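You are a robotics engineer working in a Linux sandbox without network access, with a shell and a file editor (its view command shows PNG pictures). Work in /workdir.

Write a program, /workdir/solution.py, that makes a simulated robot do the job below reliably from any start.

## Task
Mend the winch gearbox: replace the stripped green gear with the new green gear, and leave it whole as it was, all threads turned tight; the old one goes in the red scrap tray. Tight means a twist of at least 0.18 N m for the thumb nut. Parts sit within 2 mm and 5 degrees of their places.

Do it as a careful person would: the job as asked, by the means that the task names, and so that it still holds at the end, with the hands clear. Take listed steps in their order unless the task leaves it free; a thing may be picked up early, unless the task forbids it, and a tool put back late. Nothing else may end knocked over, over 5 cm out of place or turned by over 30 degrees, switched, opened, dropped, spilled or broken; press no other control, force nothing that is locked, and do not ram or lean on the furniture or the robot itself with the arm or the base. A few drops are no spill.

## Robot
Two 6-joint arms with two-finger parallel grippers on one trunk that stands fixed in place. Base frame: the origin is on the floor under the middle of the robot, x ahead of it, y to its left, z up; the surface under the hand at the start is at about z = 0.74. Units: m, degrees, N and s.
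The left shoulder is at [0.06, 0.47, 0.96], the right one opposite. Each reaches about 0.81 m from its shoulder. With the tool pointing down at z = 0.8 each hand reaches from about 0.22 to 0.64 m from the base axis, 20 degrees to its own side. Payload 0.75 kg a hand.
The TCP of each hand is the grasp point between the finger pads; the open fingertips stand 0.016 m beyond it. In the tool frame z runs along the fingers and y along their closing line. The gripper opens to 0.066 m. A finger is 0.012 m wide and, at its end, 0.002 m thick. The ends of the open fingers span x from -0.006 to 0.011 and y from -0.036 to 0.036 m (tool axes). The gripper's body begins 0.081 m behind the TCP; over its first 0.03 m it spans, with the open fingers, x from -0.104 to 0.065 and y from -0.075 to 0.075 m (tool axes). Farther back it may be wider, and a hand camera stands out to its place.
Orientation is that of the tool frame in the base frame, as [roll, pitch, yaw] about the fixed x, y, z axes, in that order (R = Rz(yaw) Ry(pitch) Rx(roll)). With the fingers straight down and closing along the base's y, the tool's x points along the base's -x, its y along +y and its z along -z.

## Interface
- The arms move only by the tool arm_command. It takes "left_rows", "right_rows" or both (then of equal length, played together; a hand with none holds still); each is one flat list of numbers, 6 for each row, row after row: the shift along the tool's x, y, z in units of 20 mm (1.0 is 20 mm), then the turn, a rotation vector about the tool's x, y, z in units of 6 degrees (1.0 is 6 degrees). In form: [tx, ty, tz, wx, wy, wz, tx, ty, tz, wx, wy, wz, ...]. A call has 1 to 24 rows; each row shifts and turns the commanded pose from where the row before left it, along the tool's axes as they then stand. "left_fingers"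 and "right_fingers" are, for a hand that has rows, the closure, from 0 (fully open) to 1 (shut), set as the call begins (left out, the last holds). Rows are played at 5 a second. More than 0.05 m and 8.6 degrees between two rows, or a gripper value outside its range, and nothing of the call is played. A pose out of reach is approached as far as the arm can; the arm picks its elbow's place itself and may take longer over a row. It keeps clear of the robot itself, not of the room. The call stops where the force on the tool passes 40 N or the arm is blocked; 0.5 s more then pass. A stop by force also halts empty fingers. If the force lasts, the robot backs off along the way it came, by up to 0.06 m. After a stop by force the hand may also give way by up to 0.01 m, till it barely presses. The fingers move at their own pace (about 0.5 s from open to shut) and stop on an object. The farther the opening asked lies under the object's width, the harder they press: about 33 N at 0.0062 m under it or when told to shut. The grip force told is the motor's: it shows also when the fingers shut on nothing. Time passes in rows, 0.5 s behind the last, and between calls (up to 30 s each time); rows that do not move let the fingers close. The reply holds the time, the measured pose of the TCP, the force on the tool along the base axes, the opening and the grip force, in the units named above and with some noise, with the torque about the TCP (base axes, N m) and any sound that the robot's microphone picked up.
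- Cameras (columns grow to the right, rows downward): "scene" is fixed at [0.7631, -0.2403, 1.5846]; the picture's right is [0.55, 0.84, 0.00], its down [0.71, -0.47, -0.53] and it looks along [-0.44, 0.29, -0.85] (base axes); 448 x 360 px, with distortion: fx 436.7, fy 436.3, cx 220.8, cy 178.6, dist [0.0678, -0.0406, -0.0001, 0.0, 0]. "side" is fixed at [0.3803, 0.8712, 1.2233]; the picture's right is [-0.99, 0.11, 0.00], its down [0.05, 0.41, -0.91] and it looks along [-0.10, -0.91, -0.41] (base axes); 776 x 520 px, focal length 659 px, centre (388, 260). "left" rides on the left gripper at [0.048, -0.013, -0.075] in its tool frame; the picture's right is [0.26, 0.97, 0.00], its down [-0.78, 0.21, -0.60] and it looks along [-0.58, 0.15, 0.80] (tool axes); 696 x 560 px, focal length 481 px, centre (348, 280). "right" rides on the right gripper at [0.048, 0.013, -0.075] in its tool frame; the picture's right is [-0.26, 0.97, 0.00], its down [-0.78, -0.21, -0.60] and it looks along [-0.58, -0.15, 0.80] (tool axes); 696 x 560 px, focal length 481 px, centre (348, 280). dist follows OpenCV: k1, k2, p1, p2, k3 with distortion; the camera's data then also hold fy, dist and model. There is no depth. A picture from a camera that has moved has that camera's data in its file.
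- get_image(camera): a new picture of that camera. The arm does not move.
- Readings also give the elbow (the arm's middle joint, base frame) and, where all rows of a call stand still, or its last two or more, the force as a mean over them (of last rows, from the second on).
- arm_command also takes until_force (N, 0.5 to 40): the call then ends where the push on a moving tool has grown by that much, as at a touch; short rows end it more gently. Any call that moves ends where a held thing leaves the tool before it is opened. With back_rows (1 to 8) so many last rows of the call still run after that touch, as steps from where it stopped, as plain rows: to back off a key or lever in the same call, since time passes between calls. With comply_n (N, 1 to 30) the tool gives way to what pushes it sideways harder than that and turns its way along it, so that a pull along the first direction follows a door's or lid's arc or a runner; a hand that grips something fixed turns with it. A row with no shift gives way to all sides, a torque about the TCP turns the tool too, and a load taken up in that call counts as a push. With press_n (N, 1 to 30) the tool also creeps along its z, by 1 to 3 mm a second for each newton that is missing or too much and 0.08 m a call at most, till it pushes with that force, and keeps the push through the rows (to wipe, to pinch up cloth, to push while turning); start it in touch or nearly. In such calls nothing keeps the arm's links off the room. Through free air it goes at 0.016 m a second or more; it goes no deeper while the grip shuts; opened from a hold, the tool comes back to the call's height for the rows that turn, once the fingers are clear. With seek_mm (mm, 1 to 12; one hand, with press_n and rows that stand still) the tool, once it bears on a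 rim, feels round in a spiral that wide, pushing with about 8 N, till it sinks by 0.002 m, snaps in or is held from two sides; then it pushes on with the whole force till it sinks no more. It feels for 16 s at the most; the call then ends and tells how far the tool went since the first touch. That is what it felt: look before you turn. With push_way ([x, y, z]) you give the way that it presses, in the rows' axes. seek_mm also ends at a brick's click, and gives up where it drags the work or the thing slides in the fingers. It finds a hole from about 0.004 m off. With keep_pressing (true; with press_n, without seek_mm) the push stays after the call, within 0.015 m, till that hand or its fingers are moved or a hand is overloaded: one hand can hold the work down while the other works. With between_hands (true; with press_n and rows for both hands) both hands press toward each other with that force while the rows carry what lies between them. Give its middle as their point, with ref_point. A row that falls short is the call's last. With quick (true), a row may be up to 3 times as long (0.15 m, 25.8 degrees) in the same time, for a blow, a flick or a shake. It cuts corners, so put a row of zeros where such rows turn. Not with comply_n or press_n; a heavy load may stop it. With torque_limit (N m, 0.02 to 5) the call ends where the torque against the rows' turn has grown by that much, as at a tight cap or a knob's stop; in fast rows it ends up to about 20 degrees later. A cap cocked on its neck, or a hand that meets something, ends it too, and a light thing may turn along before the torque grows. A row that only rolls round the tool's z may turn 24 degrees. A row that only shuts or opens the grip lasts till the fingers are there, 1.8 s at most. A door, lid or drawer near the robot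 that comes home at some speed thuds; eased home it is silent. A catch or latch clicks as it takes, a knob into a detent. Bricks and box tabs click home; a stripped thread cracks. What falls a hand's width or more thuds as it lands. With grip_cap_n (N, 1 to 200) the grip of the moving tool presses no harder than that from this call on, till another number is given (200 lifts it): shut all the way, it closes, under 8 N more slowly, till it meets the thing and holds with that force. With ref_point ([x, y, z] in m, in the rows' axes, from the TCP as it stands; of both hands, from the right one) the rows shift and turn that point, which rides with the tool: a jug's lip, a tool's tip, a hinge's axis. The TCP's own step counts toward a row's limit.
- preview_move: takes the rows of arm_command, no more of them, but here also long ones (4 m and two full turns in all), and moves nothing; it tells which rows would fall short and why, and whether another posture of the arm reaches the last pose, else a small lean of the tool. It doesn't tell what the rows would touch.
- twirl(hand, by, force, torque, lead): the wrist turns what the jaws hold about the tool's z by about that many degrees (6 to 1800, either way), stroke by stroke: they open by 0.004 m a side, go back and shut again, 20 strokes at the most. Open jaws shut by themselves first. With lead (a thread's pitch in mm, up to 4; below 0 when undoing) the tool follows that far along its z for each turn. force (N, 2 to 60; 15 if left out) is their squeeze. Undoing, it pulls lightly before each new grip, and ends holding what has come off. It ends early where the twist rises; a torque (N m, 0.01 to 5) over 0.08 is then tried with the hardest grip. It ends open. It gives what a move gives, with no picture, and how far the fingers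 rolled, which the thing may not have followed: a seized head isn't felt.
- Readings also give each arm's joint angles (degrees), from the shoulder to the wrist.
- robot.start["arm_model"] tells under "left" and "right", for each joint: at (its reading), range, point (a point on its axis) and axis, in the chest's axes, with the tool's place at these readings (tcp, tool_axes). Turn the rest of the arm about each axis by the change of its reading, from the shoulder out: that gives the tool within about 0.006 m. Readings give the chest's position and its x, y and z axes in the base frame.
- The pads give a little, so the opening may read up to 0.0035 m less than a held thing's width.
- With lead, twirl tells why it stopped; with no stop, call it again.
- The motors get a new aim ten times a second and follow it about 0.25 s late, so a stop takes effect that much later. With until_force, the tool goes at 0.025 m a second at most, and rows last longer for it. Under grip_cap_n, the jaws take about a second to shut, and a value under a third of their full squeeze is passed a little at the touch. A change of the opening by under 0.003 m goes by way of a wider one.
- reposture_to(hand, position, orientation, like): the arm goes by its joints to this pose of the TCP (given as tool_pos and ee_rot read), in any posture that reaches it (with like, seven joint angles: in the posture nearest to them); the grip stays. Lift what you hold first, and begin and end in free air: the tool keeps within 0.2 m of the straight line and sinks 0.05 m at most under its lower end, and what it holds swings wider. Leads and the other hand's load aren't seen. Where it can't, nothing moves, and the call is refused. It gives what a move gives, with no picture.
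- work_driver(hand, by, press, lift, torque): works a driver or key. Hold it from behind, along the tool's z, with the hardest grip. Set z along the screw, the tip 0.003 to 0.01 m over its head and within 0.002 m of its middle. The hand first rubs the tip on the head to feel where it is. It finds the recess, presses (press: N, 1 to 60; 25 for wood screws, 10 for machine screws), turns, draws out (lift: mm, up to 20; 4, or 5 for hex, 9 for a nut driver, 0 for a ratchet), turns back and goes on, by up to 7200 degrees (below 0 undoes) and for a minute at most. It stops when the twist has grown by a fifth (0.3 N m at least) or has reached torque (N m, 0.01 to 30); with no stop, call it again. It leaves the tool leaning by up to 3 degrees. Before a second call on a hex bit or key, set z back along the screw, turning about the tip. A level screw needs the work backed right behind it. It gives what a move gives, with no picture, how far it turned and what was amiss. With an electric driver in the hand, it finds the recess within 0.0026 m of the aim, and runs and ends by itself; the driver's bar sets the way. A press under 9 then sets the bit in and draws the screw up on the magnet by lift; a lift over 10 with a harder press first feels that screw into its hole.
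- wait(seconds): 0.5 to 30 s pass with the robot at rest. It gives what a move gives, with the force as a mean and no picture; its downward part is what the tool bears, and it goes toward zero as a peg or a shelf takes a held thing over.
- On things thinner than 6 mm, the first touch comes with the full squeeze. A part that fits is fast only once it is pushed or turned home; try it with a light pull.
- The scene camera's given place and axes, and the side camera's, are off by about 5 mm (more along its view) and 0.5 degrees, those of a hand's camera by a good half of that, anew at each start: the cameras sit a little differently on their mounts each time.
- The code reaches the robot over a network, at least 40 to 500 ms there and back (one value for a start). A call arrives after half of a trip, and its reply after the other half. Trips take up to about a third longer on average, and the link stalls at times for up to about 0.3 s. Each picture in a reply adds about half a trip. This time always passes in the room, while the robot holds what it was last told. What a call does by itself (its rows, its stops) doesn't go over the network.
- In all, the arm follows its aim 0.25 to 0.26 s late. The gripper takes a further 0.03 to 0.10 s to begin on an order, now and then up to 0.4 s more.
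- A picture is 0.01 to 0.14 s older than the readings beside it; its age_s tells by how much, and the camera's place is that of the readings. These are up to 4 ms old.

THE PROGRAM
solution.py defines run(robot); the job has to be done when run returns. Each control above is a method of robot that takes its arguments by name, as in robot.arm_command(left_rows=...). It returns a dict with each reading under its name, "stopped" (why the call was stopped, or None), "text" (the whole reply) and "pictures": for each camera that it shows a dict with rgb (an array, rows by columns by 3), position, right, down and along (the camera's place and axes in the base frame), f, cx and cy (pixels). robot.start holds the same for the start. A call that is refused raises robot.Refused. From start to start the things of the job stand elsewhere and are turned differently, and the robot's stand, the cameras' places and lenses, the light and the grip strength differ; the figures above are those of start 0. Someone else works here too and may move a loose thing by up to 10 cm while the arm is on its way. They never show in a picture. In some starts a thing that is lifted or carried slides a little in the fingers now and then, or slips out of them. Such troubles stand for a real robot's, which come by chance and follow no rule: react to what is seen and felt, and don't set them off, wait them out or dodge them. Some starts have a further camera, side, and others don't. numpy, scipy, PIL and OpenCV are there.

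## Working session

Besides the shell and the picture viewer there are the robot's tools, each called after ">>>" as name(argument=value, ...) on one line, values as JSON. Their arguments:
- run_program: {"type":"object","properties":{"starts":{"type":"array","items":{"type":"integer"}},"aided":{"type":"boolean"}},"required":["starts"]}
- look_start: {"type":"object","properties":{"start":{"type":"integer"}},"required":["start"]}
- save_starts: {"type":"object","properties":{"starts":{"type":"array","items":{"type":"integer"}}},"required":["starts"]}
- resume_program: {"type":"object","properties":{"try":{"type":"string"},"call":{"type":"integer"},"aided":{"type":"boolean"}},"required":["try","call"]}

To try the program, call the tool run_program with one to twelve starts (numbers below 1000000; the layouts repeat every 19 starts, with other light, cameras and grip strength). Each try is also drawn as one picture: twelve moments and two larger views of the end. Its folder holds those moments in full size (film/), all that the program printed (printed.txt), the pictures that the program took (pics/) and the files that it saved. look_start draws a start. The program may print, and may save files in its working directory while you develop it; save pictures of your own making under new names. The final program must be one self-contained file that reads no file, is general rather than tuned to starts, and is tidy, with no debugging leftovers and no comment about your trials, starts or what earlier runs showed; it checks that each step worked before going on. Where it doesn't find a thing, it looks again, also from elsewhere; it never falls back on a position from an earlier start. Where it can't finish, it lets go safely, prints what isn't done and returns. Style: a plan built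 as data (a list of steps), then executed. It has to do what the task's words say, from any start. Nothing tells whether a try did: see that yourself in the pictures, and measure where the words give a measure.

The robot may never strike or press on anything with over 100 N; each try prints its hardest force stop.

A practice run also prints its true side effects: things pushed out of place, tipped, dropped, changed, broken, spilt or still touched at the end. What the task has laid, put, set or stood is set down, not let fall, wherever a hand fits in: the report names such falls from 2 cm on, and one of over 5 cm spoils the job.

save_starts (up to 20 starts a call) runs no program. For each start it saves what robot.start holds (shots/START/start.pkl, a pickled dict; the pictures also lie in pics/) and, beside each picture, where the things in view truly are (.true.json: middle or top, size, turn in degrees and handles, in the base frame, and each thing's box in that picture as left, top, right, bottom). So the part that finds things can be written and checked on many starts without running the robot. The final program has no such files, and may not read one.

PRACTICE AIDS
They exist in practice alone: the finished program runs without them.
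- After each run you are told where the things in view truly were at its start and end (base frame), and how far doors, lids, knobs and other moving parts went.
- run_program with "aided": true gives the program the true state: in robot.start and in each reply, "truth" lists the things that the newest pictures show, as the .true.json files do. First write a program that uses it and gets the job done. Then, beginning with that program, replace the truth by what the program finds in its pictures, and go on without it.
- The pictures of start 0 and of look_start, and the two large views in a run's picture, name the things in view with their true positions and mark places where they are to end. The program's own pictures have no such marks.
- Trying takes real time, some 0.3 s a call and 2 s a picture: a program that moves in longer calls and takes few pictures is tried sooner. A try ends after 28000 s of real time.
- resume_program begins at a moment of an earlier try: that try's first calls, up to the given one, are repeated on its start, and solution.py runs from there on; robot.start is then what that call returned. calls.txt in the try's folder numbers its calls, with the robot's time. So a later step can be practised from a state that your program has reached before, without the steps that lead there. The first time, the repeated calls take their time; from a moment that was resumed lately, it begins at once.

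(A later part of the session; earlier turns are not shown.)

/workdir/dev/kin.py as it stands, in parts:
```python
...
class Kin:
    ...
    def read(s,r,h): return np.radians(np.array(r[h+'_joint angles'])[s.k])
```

```bash
cd /workdir; cat src/70_work.py src/90_plan.py
```

```text
# ---------------------------------------------------------------- the work

class Mechanic(Lookout):
    """The steps of the job. Each takes things as it finds them, so it can be tried again."""
    PITCH = 1.25                      # of the studs' thread
    THREAD = 7.1                      # how far a nut rises before it comes off
    TIGHT = 0.38                      # N m by the wrist's reading, which holds some friction

    # ---- taking and putting down

    def close_on(self, arm, part, width):
        arm.fingers(0)
        say("      shut %.1f" % arm.opening, "F", arm.force)
        if abs(arm.opening - width + 1) > 3.5:
            arm.release(max(width, arm.opening) + 14)
            raise Trouble(f"the fingers missed the {part.name}")

    def reach_for(self, arm, part, tool, width):
        """Brings the open fingers round a part, looking on the way; tool() is the pose that they are to have."""
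        for _ in range(3):
            above = arm.leaning(shifted(tool(), UP * 32))
            self.travel(arm, above, opening=width + 26)
            if part.mounted:
                self.look(arm)
            else:
                pose, score = self.measure_loose(arm.picture(), part, part.place, 4, 4)
                if score < 0.25:
                    raise Trouble(f"the {part.name} is no longer where it was")
                self.put(part, pose)
            if apart(above, tool()) < 6:
                near = arm.leaning(shifted(tool(), UP * (part.bite + 6)))
                arm.go(near, pace=8, opening=width + 16)
                if arm.aim(near, within=2, height=4):
                    arm.go(tool(), pace=5)
                    if arm.aim(tool(), within=1, height=2, turn=3 if part.round else 0.6):
                        return
                say("      not there", arm.miss(tool()), "F", arm.force)
        raise Trouble(f"the fingers do not get round the {part.name}")

    def lift(self, arm, part):
        """Lifts what the fingers have closed on; tells whether it came free of the gearbox."""
        start, pose, heights = arm.tool(), self.pose_of(part), [35]
        if part.mounted:
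            clear = part.post - part.seat[2, 3] - self.rise(part) + 18
            heights = [12, clear] if clear > 22 else [12]
        else:
            self.put(part, pose, arm)
        for height in heights:
            arm.go(arm.leaning(shifted(start, UP * height)), pace=3 if height < 20 else 5, free=False)
            view = arm.picture()
            say("      lifted %.1f" % (arm.tool() - start)[2, 3], "F", arm.force)
            if part.mounted and self.box_rise(arm, view, part) > min((arm.tool() - start)[2, 3] - 4, 6):
                arm.go(start, pace=2, free=False)
                return False
        self.put(part, arm.tool() @ inv(start) @ pose, arm)
        self.check_hold(part, view)
        return True

    def take(self, arm, part, grip):
        if grip is None:
            raise Trouble(f"the {part.name} is out of reach")
        say("take", part.name, arm.name, "lean %.0f roll %.0f" % (tilt(grip, -UP), arm.roll_at(self.pose_of(part) @ grip)), self.pose_of(part)[:3, 3], "tilt %.0f" % tilt(self.pose_of(part)))
        self.reach_for(arm, part, lambda: self.pose_of(part) @ grip, part.width_in(grip))
        self.close_on(arm, part, part.width_in(grip))
        if not self.lift(arm, part):
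            raise Trouble(f"the {part.name} sticks in the gearbox")

    def find_upright(self, part):
        """Finds a loose part; if it has fallen over, it is taken by the rim and set down so that it settles upright."""
        for _ in range(4):
            self.locate(part)
            if tilt(part.place) < 50 or not part.round:
                return
            (_, grip), arm = min(((self.choose_rim_grip(arm, part), arm) for arm in self.arms),
                                 key=lambda option: option[0][0])
            self.take(arm, part, grip)
            self.put_aside(part)
        raise Trouble(f"the {part.name} does not stand upright")

    def pick_up(self, part, goal=None):
        """Takes a part so that it can be brought to goal, by way of the table if no arm reaches both."""
        if part.hand and tilt(part.place, -UP) < 62 and (goal is None or self.choose_yaw(part, goal) is not None):
            return
        self.put_aside(part)
        if not part.mounted:
            self.find_upright(part)
        poses = [self.pose_of(part)] + ([] if goal is None else [goal])
        (cost, grip), arm = min(((self.choose_grip(arm, part, poses), arm) for arm in self.arms),
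                                key=lambda option: option[0][0])
        say("choice", part.name, arm.name, "cost %.1f" % cost)
        giver, taker, relays = self.nearest_arm(poses[0]), self.nearest_arm(poses[-1]), [(np.inf, None, None)]
        if cost > 10 and goal is not None:
            for rank, spot in enumerate(self.free_spots(part, {giver, taker})[:30]):
                fetching, handing = self.choose_grip(giver, part, [poses[0], spot])
                relays.append((rank / 8 + fetching + self.choose_grip(taker, part, [spot, goal])[0], handing, spot))
        total, handing, spot = min(relays, key=itemgetter(0))
        say("relay", "%.1f" % total, None if spot is None else spot[:2, 3])
        if total + 6 < cost:
            self.take(giver, part, handing)
            self.set_down(part, spot)
            return self.pick_up(part, goal)
        if grip is None:
            (cost, grip), arm = self.choose_grip(giver, part, poses, range(28, 56, 3)), giver
        self.take(arm, part, grip)

    def let_go(self, part, mounted=False):
        """Opens the fingers and draws the hand up from the part."""
        arm = part.hand or self.nearest_arm(self.pose_of(part))
        self.put(part, self.pose_of(part), mounted=mounted)
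        here, opening = arm.tool(), arm.opening
        arm.release(opening + 21)
        say("      released", arm.miss(here))
        arm.aim(here, within=3, height=20, turn=20)
        arm.go(arm.leaning(shifted(here, UP * 35)), pace=8)
        arm.fingers(opening + 31)

    def set_down(self, part, spot):
        """Sets the held part down on a spot of the table, or in the tray."""
        arm, turn = part.hand, self.choose_yaw(part, spot, part.tipped(38))
        if turn is None:
            self.spoil(part, spot)
            raise Trouble(f"the {part.name} cannot be set down there as it is held")
        pose = spot @ turn
        self.travel(arm, arm.leaning(shifted(pose, UP * 42) @ inv(part.place)))
        view = arm.picture()
        self.check_hold(part, view)
        if self.in_tray(spot):
            seen, score = self.measure(view, self.tray, self.tray.place, 6, 3)
            if score < 0.2 or apart(seen, spot) > 22:
                raise Trouble("the scrap tray is no longer where it was")
        arm.go(arm.leaning(shifted(pose, UP * 7) @ inv(part.place), part.place[:3, 3]), pace=6)
        arm.sink(self.pose_of(part)[2, 3] - pose[2, 3] + 2)
        height = self.pose_of(part)[2, 3] - pose[2, 3]
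        say("      set down", part.name, pose[:3, 3], "height %.1f" % height, "F", arm.force)
        if height > 8:
            self.spoil(part, spot)
            raise Trouble(f"something is in the way under the {part.name}")
        self.let_go(part)
        found, score = self.measure_loose(arm.picture(), part, part.place, 2, 3)
        if score > 0.25:
            self.put(part, found)
        else:
            self.locate(part)

    def put_aside(self, part, *takers):
        """Sets the part, if it is held, down on the bare table where these arms too can reach it."""
        if part.hand:
            spots = self.free_spots(part, {part.hand, *takers})
            if not spots:
                raise Trouble(f"there is no room for the {part.name}")
            self.set_down(part, spots[0])

    # ---- the bar and the gears

    def take_off(self, part):
        """Clears a part off the gearbox; one that was lost on the way is looked for, as it may lie on top."""
        if not part.mounted and not part.hand:
            self.locate(part)
        outline = apply(inv(self.box) @ self.pose_of(part), part.corners) * (1, 1, 0)
        if not part.hand and self.parts["case"].gap(outline).min() < 8:
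            self.pick_up(part)
        self.put_aside(part)

    def in_tray(self, pose):
        return np.abs(apply(inv(self.tray.place), pose[:3, 3])).max() < 40

    def scrap(self, part):
        """Takes a part out and sets it down in the scrap tray."""
        for _ in range(3):
            self.locate(self.tray)
            if not part.mounted and not part.hand:
                self.locate(part)
                if self.in_tray(self.pose_of(part)):
                    return
            self.pick_up(part, self.tray.place)
            self.set_down(part, shifted(levelled(self.tray.place), UP * (TABLE + 4 - self.tray.place[2, 3])))
        raise Trouble(f"the {part.name} is not in the tray")

    def present(self, part, turn):
        """Sets the held part on the top of its post, turned so about its axis."""
        arm, top = part.hand, part.post - part.seat[2, 3]

        def above(height):
            return arm.leaning(self.seat(part) @ shifted(turn, UP * height) @ inv(part.place), part.place[:3, 3])

        for _ in range(4):
            if apart(self.pose_of(part), self.seat(part)) > 7 or self.rise(part) > top + 20:
                self.travel(arm, above(top + 28))
                self.check_hold(part, self.look(arm))
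            if apart(self.pose_of(part), self.seat(part)) < 7:
                self.travel(arm, above(top + 5), pace=5)
                self.check_hold(part, self.look(arm))
                there = arm.aim(above(top + 4), part.place[:3, 3], within=0.8, height=2.8, turn=3 if part.round else 0.3)
                say("      aimed", there, rel(self, part))
                if there:
                    arm.sink(self.rise(part) - top + 3)
                    say("      touched", rel(self, part), "F", arm.force)
                    return
        raise Trouble(f"the {part.name} does not get over its post")

    def thread_on(self, part):
        """Feels the held part onto its post, or the bar onto both its studs."""
        arm, top = part.hand, part.post - part.seat[2, 3]
        for _ in range(3):
            turn = self.choose_yaw(part, self.seat(part))
            if turn is None:
                raise Trouble(f"the {part.name} does not get to its post as it is held")
            self.present(part, turn)
            if not part.round:
                arm.press(4, part.place[:3, 3], circle=2.2)
            elif self.rise(part) > top - 2.5:
                arm.press(5, part.place[:3, 3], seek_mm=4)
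            say("      sought", rel(self, part), "F", arm.force)
            self.check_hold(part, self.look(arm))
            if self.rise(part) < (top - 1.8 if part.round else 7):
                return
            arm.go(arm.leaning(shifted(arm.tool(), UP * (top + 22 - self.rise(part)))), pace=4)
        raise Trouble(f"the {part.name} does not go onto its post")

    def fit(self, part):
        """Puts a gear on its axle or the bar on its studs."""
        if part.mounted and self.rise(part) < self.PLAY:
            return
        self.pick_up(part, self.seat(part))
        self.thread_on(part)
        arm, low = part.hand, 1.8
        if self.rise(part) > 10:
            arm.sink(self.rise(part) - 4)
            say("      sunk", rel(self, part))
        for force in (5, 5, 8, 11):
            if self.rise(part) < low:
                arm.sink(4)
            elif part.toothed:
                arm.press(force, part.place[:3, 3], turns=[2] * 4 + [-2] * 8 + [2] * 4)
            else:
                arm.press(force, part.place[:3, 3], circle=1.2)
            say("      pressed", rel(self, part), "F", arm.force)
            self.check_hold(part, self.look(arm))
            if self.rise(part) < low:
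                break
        if self.rise(part) > 12:
            raise Trouble(f"the {part.name} does not go down its post")
        self.let_go(part, mounted=True)
        if not self.check_mounted(part, self.look(arm, without=part)):
            raise Trouble(f"the {part.name} is not down on its seat")

    # ---- the nuts

    def stroke_for(self, arm, nut):
        """The lean of the grip on a nut, and how far the hand can turn it to either side of straight out."""
        at = self.seat(nut)[:3, 3]
        if arm.distance(at) < 600:
            return 0, 155
        halves = [half for half in range(15, 80, 5) for side in (-1, 1)
                  if arm.stretch(frame(at=at + 7 * UP) @ nut.grip(arm.outward(at) + side * half, 26)) > arm.REACH - 4]
        if halves[:1] == [15]:
            raise Trouble(f"the {nut.name} is out of reach")
        return 26, min(halves + [80]) - 5

    def grip_nut(self, arm, nut, way):
        """Grips a nut on its stud for a stroke to the left (way 1) or right; gives the stroke's angle."""
        lean, half = self.stroke_for(arm, nut)

        def tool():
            at = self.pose_of(nut)[:3, 3]
            return arm.leaning(frame(at=at) @ nut.grip(arm.outward(at) - way * half, lean))

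        if np.linalg.norm(arm.miss(tool())) < 8 and abs(tilt(arm.tool(), -UP) - lean) < 8:
            arm.release(nut.width + 18)
            say("      released", arm.miss(tool()))
            arm.aim(shifted(arm.tool(), arm.miss(tool()) + UP * max(5 - self.rise(nut), 0)), within=3, height=2.5)
            arm.turn(-way * half - arm.roll_at(arm.tool()), self.seat(nut)[:3, 3])
        else:
            self.reach_for(arm, nut, tool, nut.width)
        pose, score = self.measure(self.look(arm, without=nut), nut, self.pose_of(nut), (0.4, 0.4, 1.5), 0.5)
        higher = (inv(self.seat(nut)) @ pose)[2, 3] - self.rise(nut)
        say("      rise %.2f seen %+.2f" % (self.rise(nut), higher), "miss", arm.miss(tool()))
        if score < 0.2:
            self.put(nut, pose)
            raise Trouble(f"the {nut.name} is not on its stud")
        nut.place = shifted(nut.place, UP * (higher - np.clip(higher, -2, 2)))
        if not arm.aim(tool(), within=1.2, height=2):
            raise Trouble(f"the fingers do not get round the {nut.name}")
        self.close_on(arm, nut, nut.width)
        return 2 * half

    def turn_nut(self, arm, nut, by):
        rise = self.PITCH * by / 360
        arm.turn(by, self.seat(nut)[:3, 3], rise)
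        nut.place = shifted(nut.place, UP * rise)
        say("      turned %d rise %.2f" % (by, self.rise(nut)), "T", arm.torque, "roll T %.2f" % (arm.torque @ arm.tool()[:3, 2]), "F", arm.force)

    def unscrew(self, nut):
        """Turns a nut off its stud and sets it down on the table."""
        arm = self.nearest_arm(self.seat(nut))
        for _ in range(40):
            if not nut.mounted:
                return self.take_off(nut)
            self.turn_nut(arm, nut, self.grip_nut(arm, nut, 1))
            if self.rise(nut) > self.THREAD - 0.3:
                nut.place = shifted(nut.seat, UP * (self.THREAD - 0.3))
                self.lift(arm, nut)
        raise Trouble(f"the {nut.name} does not come off")

    def start_nut(self, nut):
        """Fetches a nut, sets it on its stud and gives it the first stroke."""
        arm = self.nearest_arm(self.seat(nut))
        lean, half = self.stroke_for(arm, nut)

        def held_true():
            off = nut.grip(0, lean) @ nut.place
            return nut.hand is arm and tilt(off) < 5 and np.linalg.norm(apply(off, nut.middle)[:2]) < 2.2

        for _ in range(3):
            if not held_true():
                self.put_aside(nut, arm)
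                self.find_upright(nut)
                cost, grip = self.choose_grip(arm, nut, [nut.place], [lean])
                if cost < 25:
                    self.take(arm, nut, grip)
                else:
                    self.pick_up(nut)
        self.present(nut, upright((0, 0, 0), half - arm.roll_at(self.seat(nut) @ inv(nut.place))))
        if not held_true():
            raise Trouble(f"the {nut.name} has slid in the fingers")
        self.put(nut, shifted(self.seat(nut), UP * self.THREAD), mounted=True)
        self.turn_nut(arm, nut, -2 * half)
        if self.lift(arm, nut):
            raise Trouble(f"the {nut.name} does not catch its thread")

    def screw_on(self, nut):
        """Turns a nut down its stud until it is tight."""
        if not nut.mounted:
            self.start_nut(nut)
        arm = self.nearest_arm(self.seat(nut))
        for _ in range(45):
            left, firm = self.grip_nut(arm, nut, -1), 0
            while left > 1:
                step = min(left, 5 if firm else max(15, (self.rise(nut) - 0.6) / self.PITCH * 360))
                self.turn_nut(arm, nut, -step)
                left, torque = left - step, abs(arm.torque @ arm.tool()[:3, 2])
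                firm = firm + (torque > 0.2) if torque > 0.15 else 0
                if self.rise(nut) < 2 and (torque > self.TIGHT or firm > 8):
                    self.let_go(nut, mounted=True)
                    if self.check_mounted(nut, self.look(arm, without=nut)):
                        return
                    raise Trouble(f"the {nut.name} is tight before it is down")
        raise Trouble(f"the {nut.name} does not get tight")

    # ---- after a mishap, and at the end

    def recover(self, trouble):
        """Takes the hands up from the work, and finds out what they have lost and where the gearbox is."""
        lost = []
        for arm in self.arms:
            part = arm.holding
            if part:
                arm.fingers(0)
            if part and arm.opening < part.width - 5:
                self.put(part, self.pose_of(part))
                lost.append(part)
            if not arm.holding and arm.opening < 36:
                arm.fingers(arm.opening + 12)
            arm.go(arm.leaning(self.raised(arm, shifted(arm.tool(), UP * 5))), pace=5)
        if isinstance(trouble, Moved):
            self.find_box()
        for part in lost:
            if apart(part.place, self.seat(part)) < 15:
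                self.inspect(part)
            if not part.mounted:
                self.put(part, upright((*part.place[:2, 3], TABLE), azimuth(part.place[:3, 0])))

    def stand_clear(self):
        for arm in self.arms:
            if arm.holding:
                self.put_aside(arm.holding)
            self.park(arm)

# ---------------------------------------------------------------- the plan

PLAN = [
    ("look the bench over", Mechanic.survey, None),
    ("find the", Mechanic.locate, "new gear"),
    ("unscrew the", Mechanic.unscrew, "drum-end nut"),
    ("unscrew the", Mechanic.unscrew, "motor-end nut"),
    ("take off the", Mechanic.take_off, "bridge bar"),
    ("take off the", Mechanic.take_off, "drum gear"),
    ("scrap the", Mechanic.scrap, "stripped gear"),
    ("fit the", Mechanic.fit, "new gear"),
    ("fit the", Mechanic.fit, "drum gear"),
    ("fit the", Mechanic.fit, "bridge bar"),
    ("screw on the", Mechanic.screw_on, "motor-end nut"),
    ("screw on the", Mechanic.screw_on, "drum-end nut"),
    ("take the hands away", Mechanic.stand_clear, None),
]
TRIES = 8


def wording(step):
    return f"{step[0]} {step[2] or ''}".strip()


def carry_out(mechanic, step):
    """Does a step, trying again after a mishap; tells whether it worked."""
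    _, action, name = step
    mishap = None
    for _ in range(TRIES):
        try:
            if mishap:
                mechanic.recover(mishap)
            action(mechanic, *([mechanic.parts[name]] if name else []))
            return True
        except (Trouble, mechanic.robot.Refused) as trouble:
            print(f"{wording(step)}: {trouble}")
            say("TROUBLE", wording(step), trouble, "| call", mechanic.robot._n)
            mishap = trouble
    return False


def run(robot):
    mechanic = Mechanic(robot)
    for index, step in enumerate(PLAN):
        if not carry_out(mechanic, step):
            print("Not done:", "; ".join(wording(step) for step in PLAN[index:-1]))
            carry_out(mechanic, PLAN[-1])
            return
    print("The gearbox is mended.")
```

```bash
cd /workdir; cat dev/build.sh; cat dev/debug.py; dev/build.sh; python -c "import ast;ast.parse(open('solution.py').read());print('ok')"; cp -r src dev/src_v5
```

```text
#!/bin/bash
# [R="run,call run,call"] build.sh experiment.py
cd /workdir; cat src/[1-9]*.py dev/debug.py "$@" > solution.py
for r in $R; do run=${r%,*}; echo "if __import__('os').getcwd().endswith('_${run#*_}'): _RESUME = ('$run', ${r#*,})" >> solution.py; done
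python3 -m py_compile solution.py && rm -rf __pycache__

import pickle as _pickle
cv2.setNumThreads(1)
_log = open("log.txt", "w")
_count = [0]
_events = []
np.set_printoptions(precision=2, suppress=True, linewidth=200)


def say(*words):
    print(*words, file=_log, flush=True)


def note(what, view=None, fit=None, six=None):
    _count[0] += 1
    name = "n%03d_%s" % (_count[0], what.replace(" ", "_"))
    if fit is not None:
        say(name, "call %d" % (len(_events) - 1 + (_RESUME[1] if _RESUME else 0)), "score %.2f n %d" % (fit.score, fit.count), six[:3], six[3:] / DEG)
        im = (255 * (view.rgb[..., ::-1] / 255.) ** 0.75).astype(np.uint8)
        for p in view.pixels(fit.samples(fit.motion)[:, :3]):
            cv2.circle(im, tuple(np.round(p * 8).astype(int)), 5, (255, 0, 255), -1, cv2.LINE_AA, 3)
        cv2.imwrite(name + ".jpg", im, [1, 80])


_REPLAY = None


class _Spy:
    def __init__(self, robot):
        self.last = {}
        self._robot, self.start, self.Refused, self._n, self._old = robot, robot.start, getattr(robot, "Refused", Exception), 0, []
        if _REPLAY:
            self._old = _load(_REPLAY[0])[:_REPLAY[1] + 1]
            self.start = self._old[0][2]
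        _events.append(("start", {}, dict(self.start)))

    def __getattr__(self, name):
        def call(**arguments):
            self._n += 1
            if self._n < len(self._old):
                assert self._old[self._n][0] == name, ("replay differs", self._n, name)
                reply = dict(self._old[self._n][2])
                reply["pictures"] = {c: dict(p, rgb=cv2.imdecode(p["rgb"], 1)) for c, p in reply.get("pictures", {}).items()}
            else:
                reply = getattr(self._robot, name)(**arguments)
            self.last = reply if reply.get("truth") else getattr(self, "last", reply)
            keep = dict(reply)
            keep["pictures"] = {c: dict(p, rgb=cv2.imencode(".jpg", p["rgb"], [1, 97, cv2.IMWRITE_JPEG_SAMPLING_FACTOR, cv2.IMWRITE_JPEG_SAMPLING_FACTOR_444])[1]) for c, p in (reply.get("pictures") or {}).items()}
            if self._n < len(self._old):
                keep = self._old[self._n][2]
            else:
                reply = dict(reply, pictures={c: dict(p, rgb=cv2.imdecode(p["rgb"], 1)) for c, p in keep["pictures"].items()}) if _LOSSY else reply
            _events.append((name, arguments, keep))
            if reply.get("stopped") or name not in ("arm_command", "get_image"):
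                extra = [l for l in reply.get("text", "").split("\n") if not l.startswith(("left", "right", "chest"))]
                say("  call", self._n, name, {k: v for k, v in arguments.items() if not k.endswith("rows")}, "->", reply.get("stopped"), extra)
            return reply
        return call


_LOSSY = True


def _save():
    with open("events.pkl", "ab") as f:
        for e in _events[_saved[0]:]:
            _pickle.dump(e, f)
    for e in _events[_saved[0]:]:
        e[2].pop("pictures", None)
    _saved[0] = len(_events)


def _load(run):
    out = []
    with open("/workdir/runs/%s/events.pkl" % run, "rb") as f:
        while f.peek(1):
            out.append(_pickle.load(f))
    return out


_saved = [0]


def _truth(robot):
    return [(t["name"], np.round(1000 * np.array(t["centre"])), t.get("yaw"), t.get("tilt")) for t in robot.last.get("truth", []) if "centre" in t]


def rel(b, part):
    p = b.off_seat(part)
    return "rel %s tilt %s yaw %.1f" % (p[:3, 3], p[:2, 2] / DEG, azimuth(p[:3, 0]))


def note_map(b, view, bare, seen):
    _count[0] += 1
    im = view.from_above(view.rgb, GRID_X, GRID_Y, TABLE)[0][..., ::-1] * seen[..., None]
    im = (255 * (im / 255) ** 0.7).astype(np.uint8)
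    marked = im.copy(); marked[bare & seen, 1] = 255
    total = np.dstack([255 * b.bare / np.maximum(b.mapped, 1)] * 3).astype(np.uint8)
    cv2.imwrite("n%03d_map.jpg" % _count[0], np.vstack([x[::-1, ::-1] for x in (im, marked, total)]))


def _plain(b):
    def flat(o, skip):
        return {k: copy.deepcopy(v) for k, v in vars(o).items() if k not in skip}
    return dict(bench=flat(b, ("robot", "arms", "parts", "slots", "tray")),
                arms=[dict(flat(a, ("robot", "values", "holding")), holding=a.holding and a.holding.name) for a in b.arms],
                parts={n: dict({k: copy.deepcopy(v) for k, v in vars(p).items() if k in ("place", "mounted")}, hand=p.hand and p.hand.name, phases=[s.phase for s in p.solids if s.teeth]) for n, p in b.parts.items()})


def _restore(b, data):
    for k, v in data["bench"].items():
        if k == "state":
            b.state[:] = v
        else:
            setattr(b, k, v)
    arms = {a.name: a for a in b.arms}
    for a, d in zip(b.arms, data["arms"]):
        vars(a).update(d)
        a.holding = b.parts.get(d["holding"])
    for n, d in data["parts"].items():
        p = b.parts[n]
        vars(p).update({k: v for k, v in d.items() if k != "phases"})
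        p.hand = arms.get(d["hand"])
        for s, phase in zip([s for s in p.solids if s.teeth], d["phases"]):
            s.set_phase(phase)


_RESUME = None


def checkpoint(b, index):
    n = b.robot._n
    start = dict(b.robot.start)
    _pickle.dump((_plain(b), start, index), open("ck%04d.pkl" % n, "wb"))
    clock = max([e[2].get("clock", 0) for e in _events[-30:]])
    say("CHECKPOINT", n, "step", index, wording(PLAN[index]), "clock %.0f" % clock, "cpu %.0f" % __import__("time").process_time())
    _save()


def tr(robot):
    say("    truth", "; ".join("%s %d %d %d y%d t%d" % (n[:7], *c, y, t or 0) for n, c, y, t in _truth(robot) if any(w in n for w in ("nut", "case", "bar", "green", "drum", "scrap"))))


_STOP = 99


def run(robot):
    robot = _Spy(robot)
    try:
        first = 0
        if _RESUME:
            data, start, first = _pickle.load(open("/workdir/runs/%s/ck%04d.pkl" % _RESUME, "rb"))
            robot.start, robot._n = start, _RESUME[1]
        b = Mechanic(robot)
        if _RESUME:
            _restore(b, data)
        globals()["_B"] = b
        for index in range(first, min(len(PLAN), _STOP)):
            checkpoint(b, index)
            if not carry_out(b, PLAN[index]):
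                print("Not done from", wording(PLAN[index])); say("FAILED", wording(PLAN[index]))
                carry_out(b, PLAN[-1])
                break
            tr(robot)
        else:
            print("Reached step", min(len(PLAN), _STOP), "of", len(PLAN)); say("DONE")
    except Exception:
        import traceback; say(traceback.format_exc()); print(traceback.format_exc())
    _save()
ok
```

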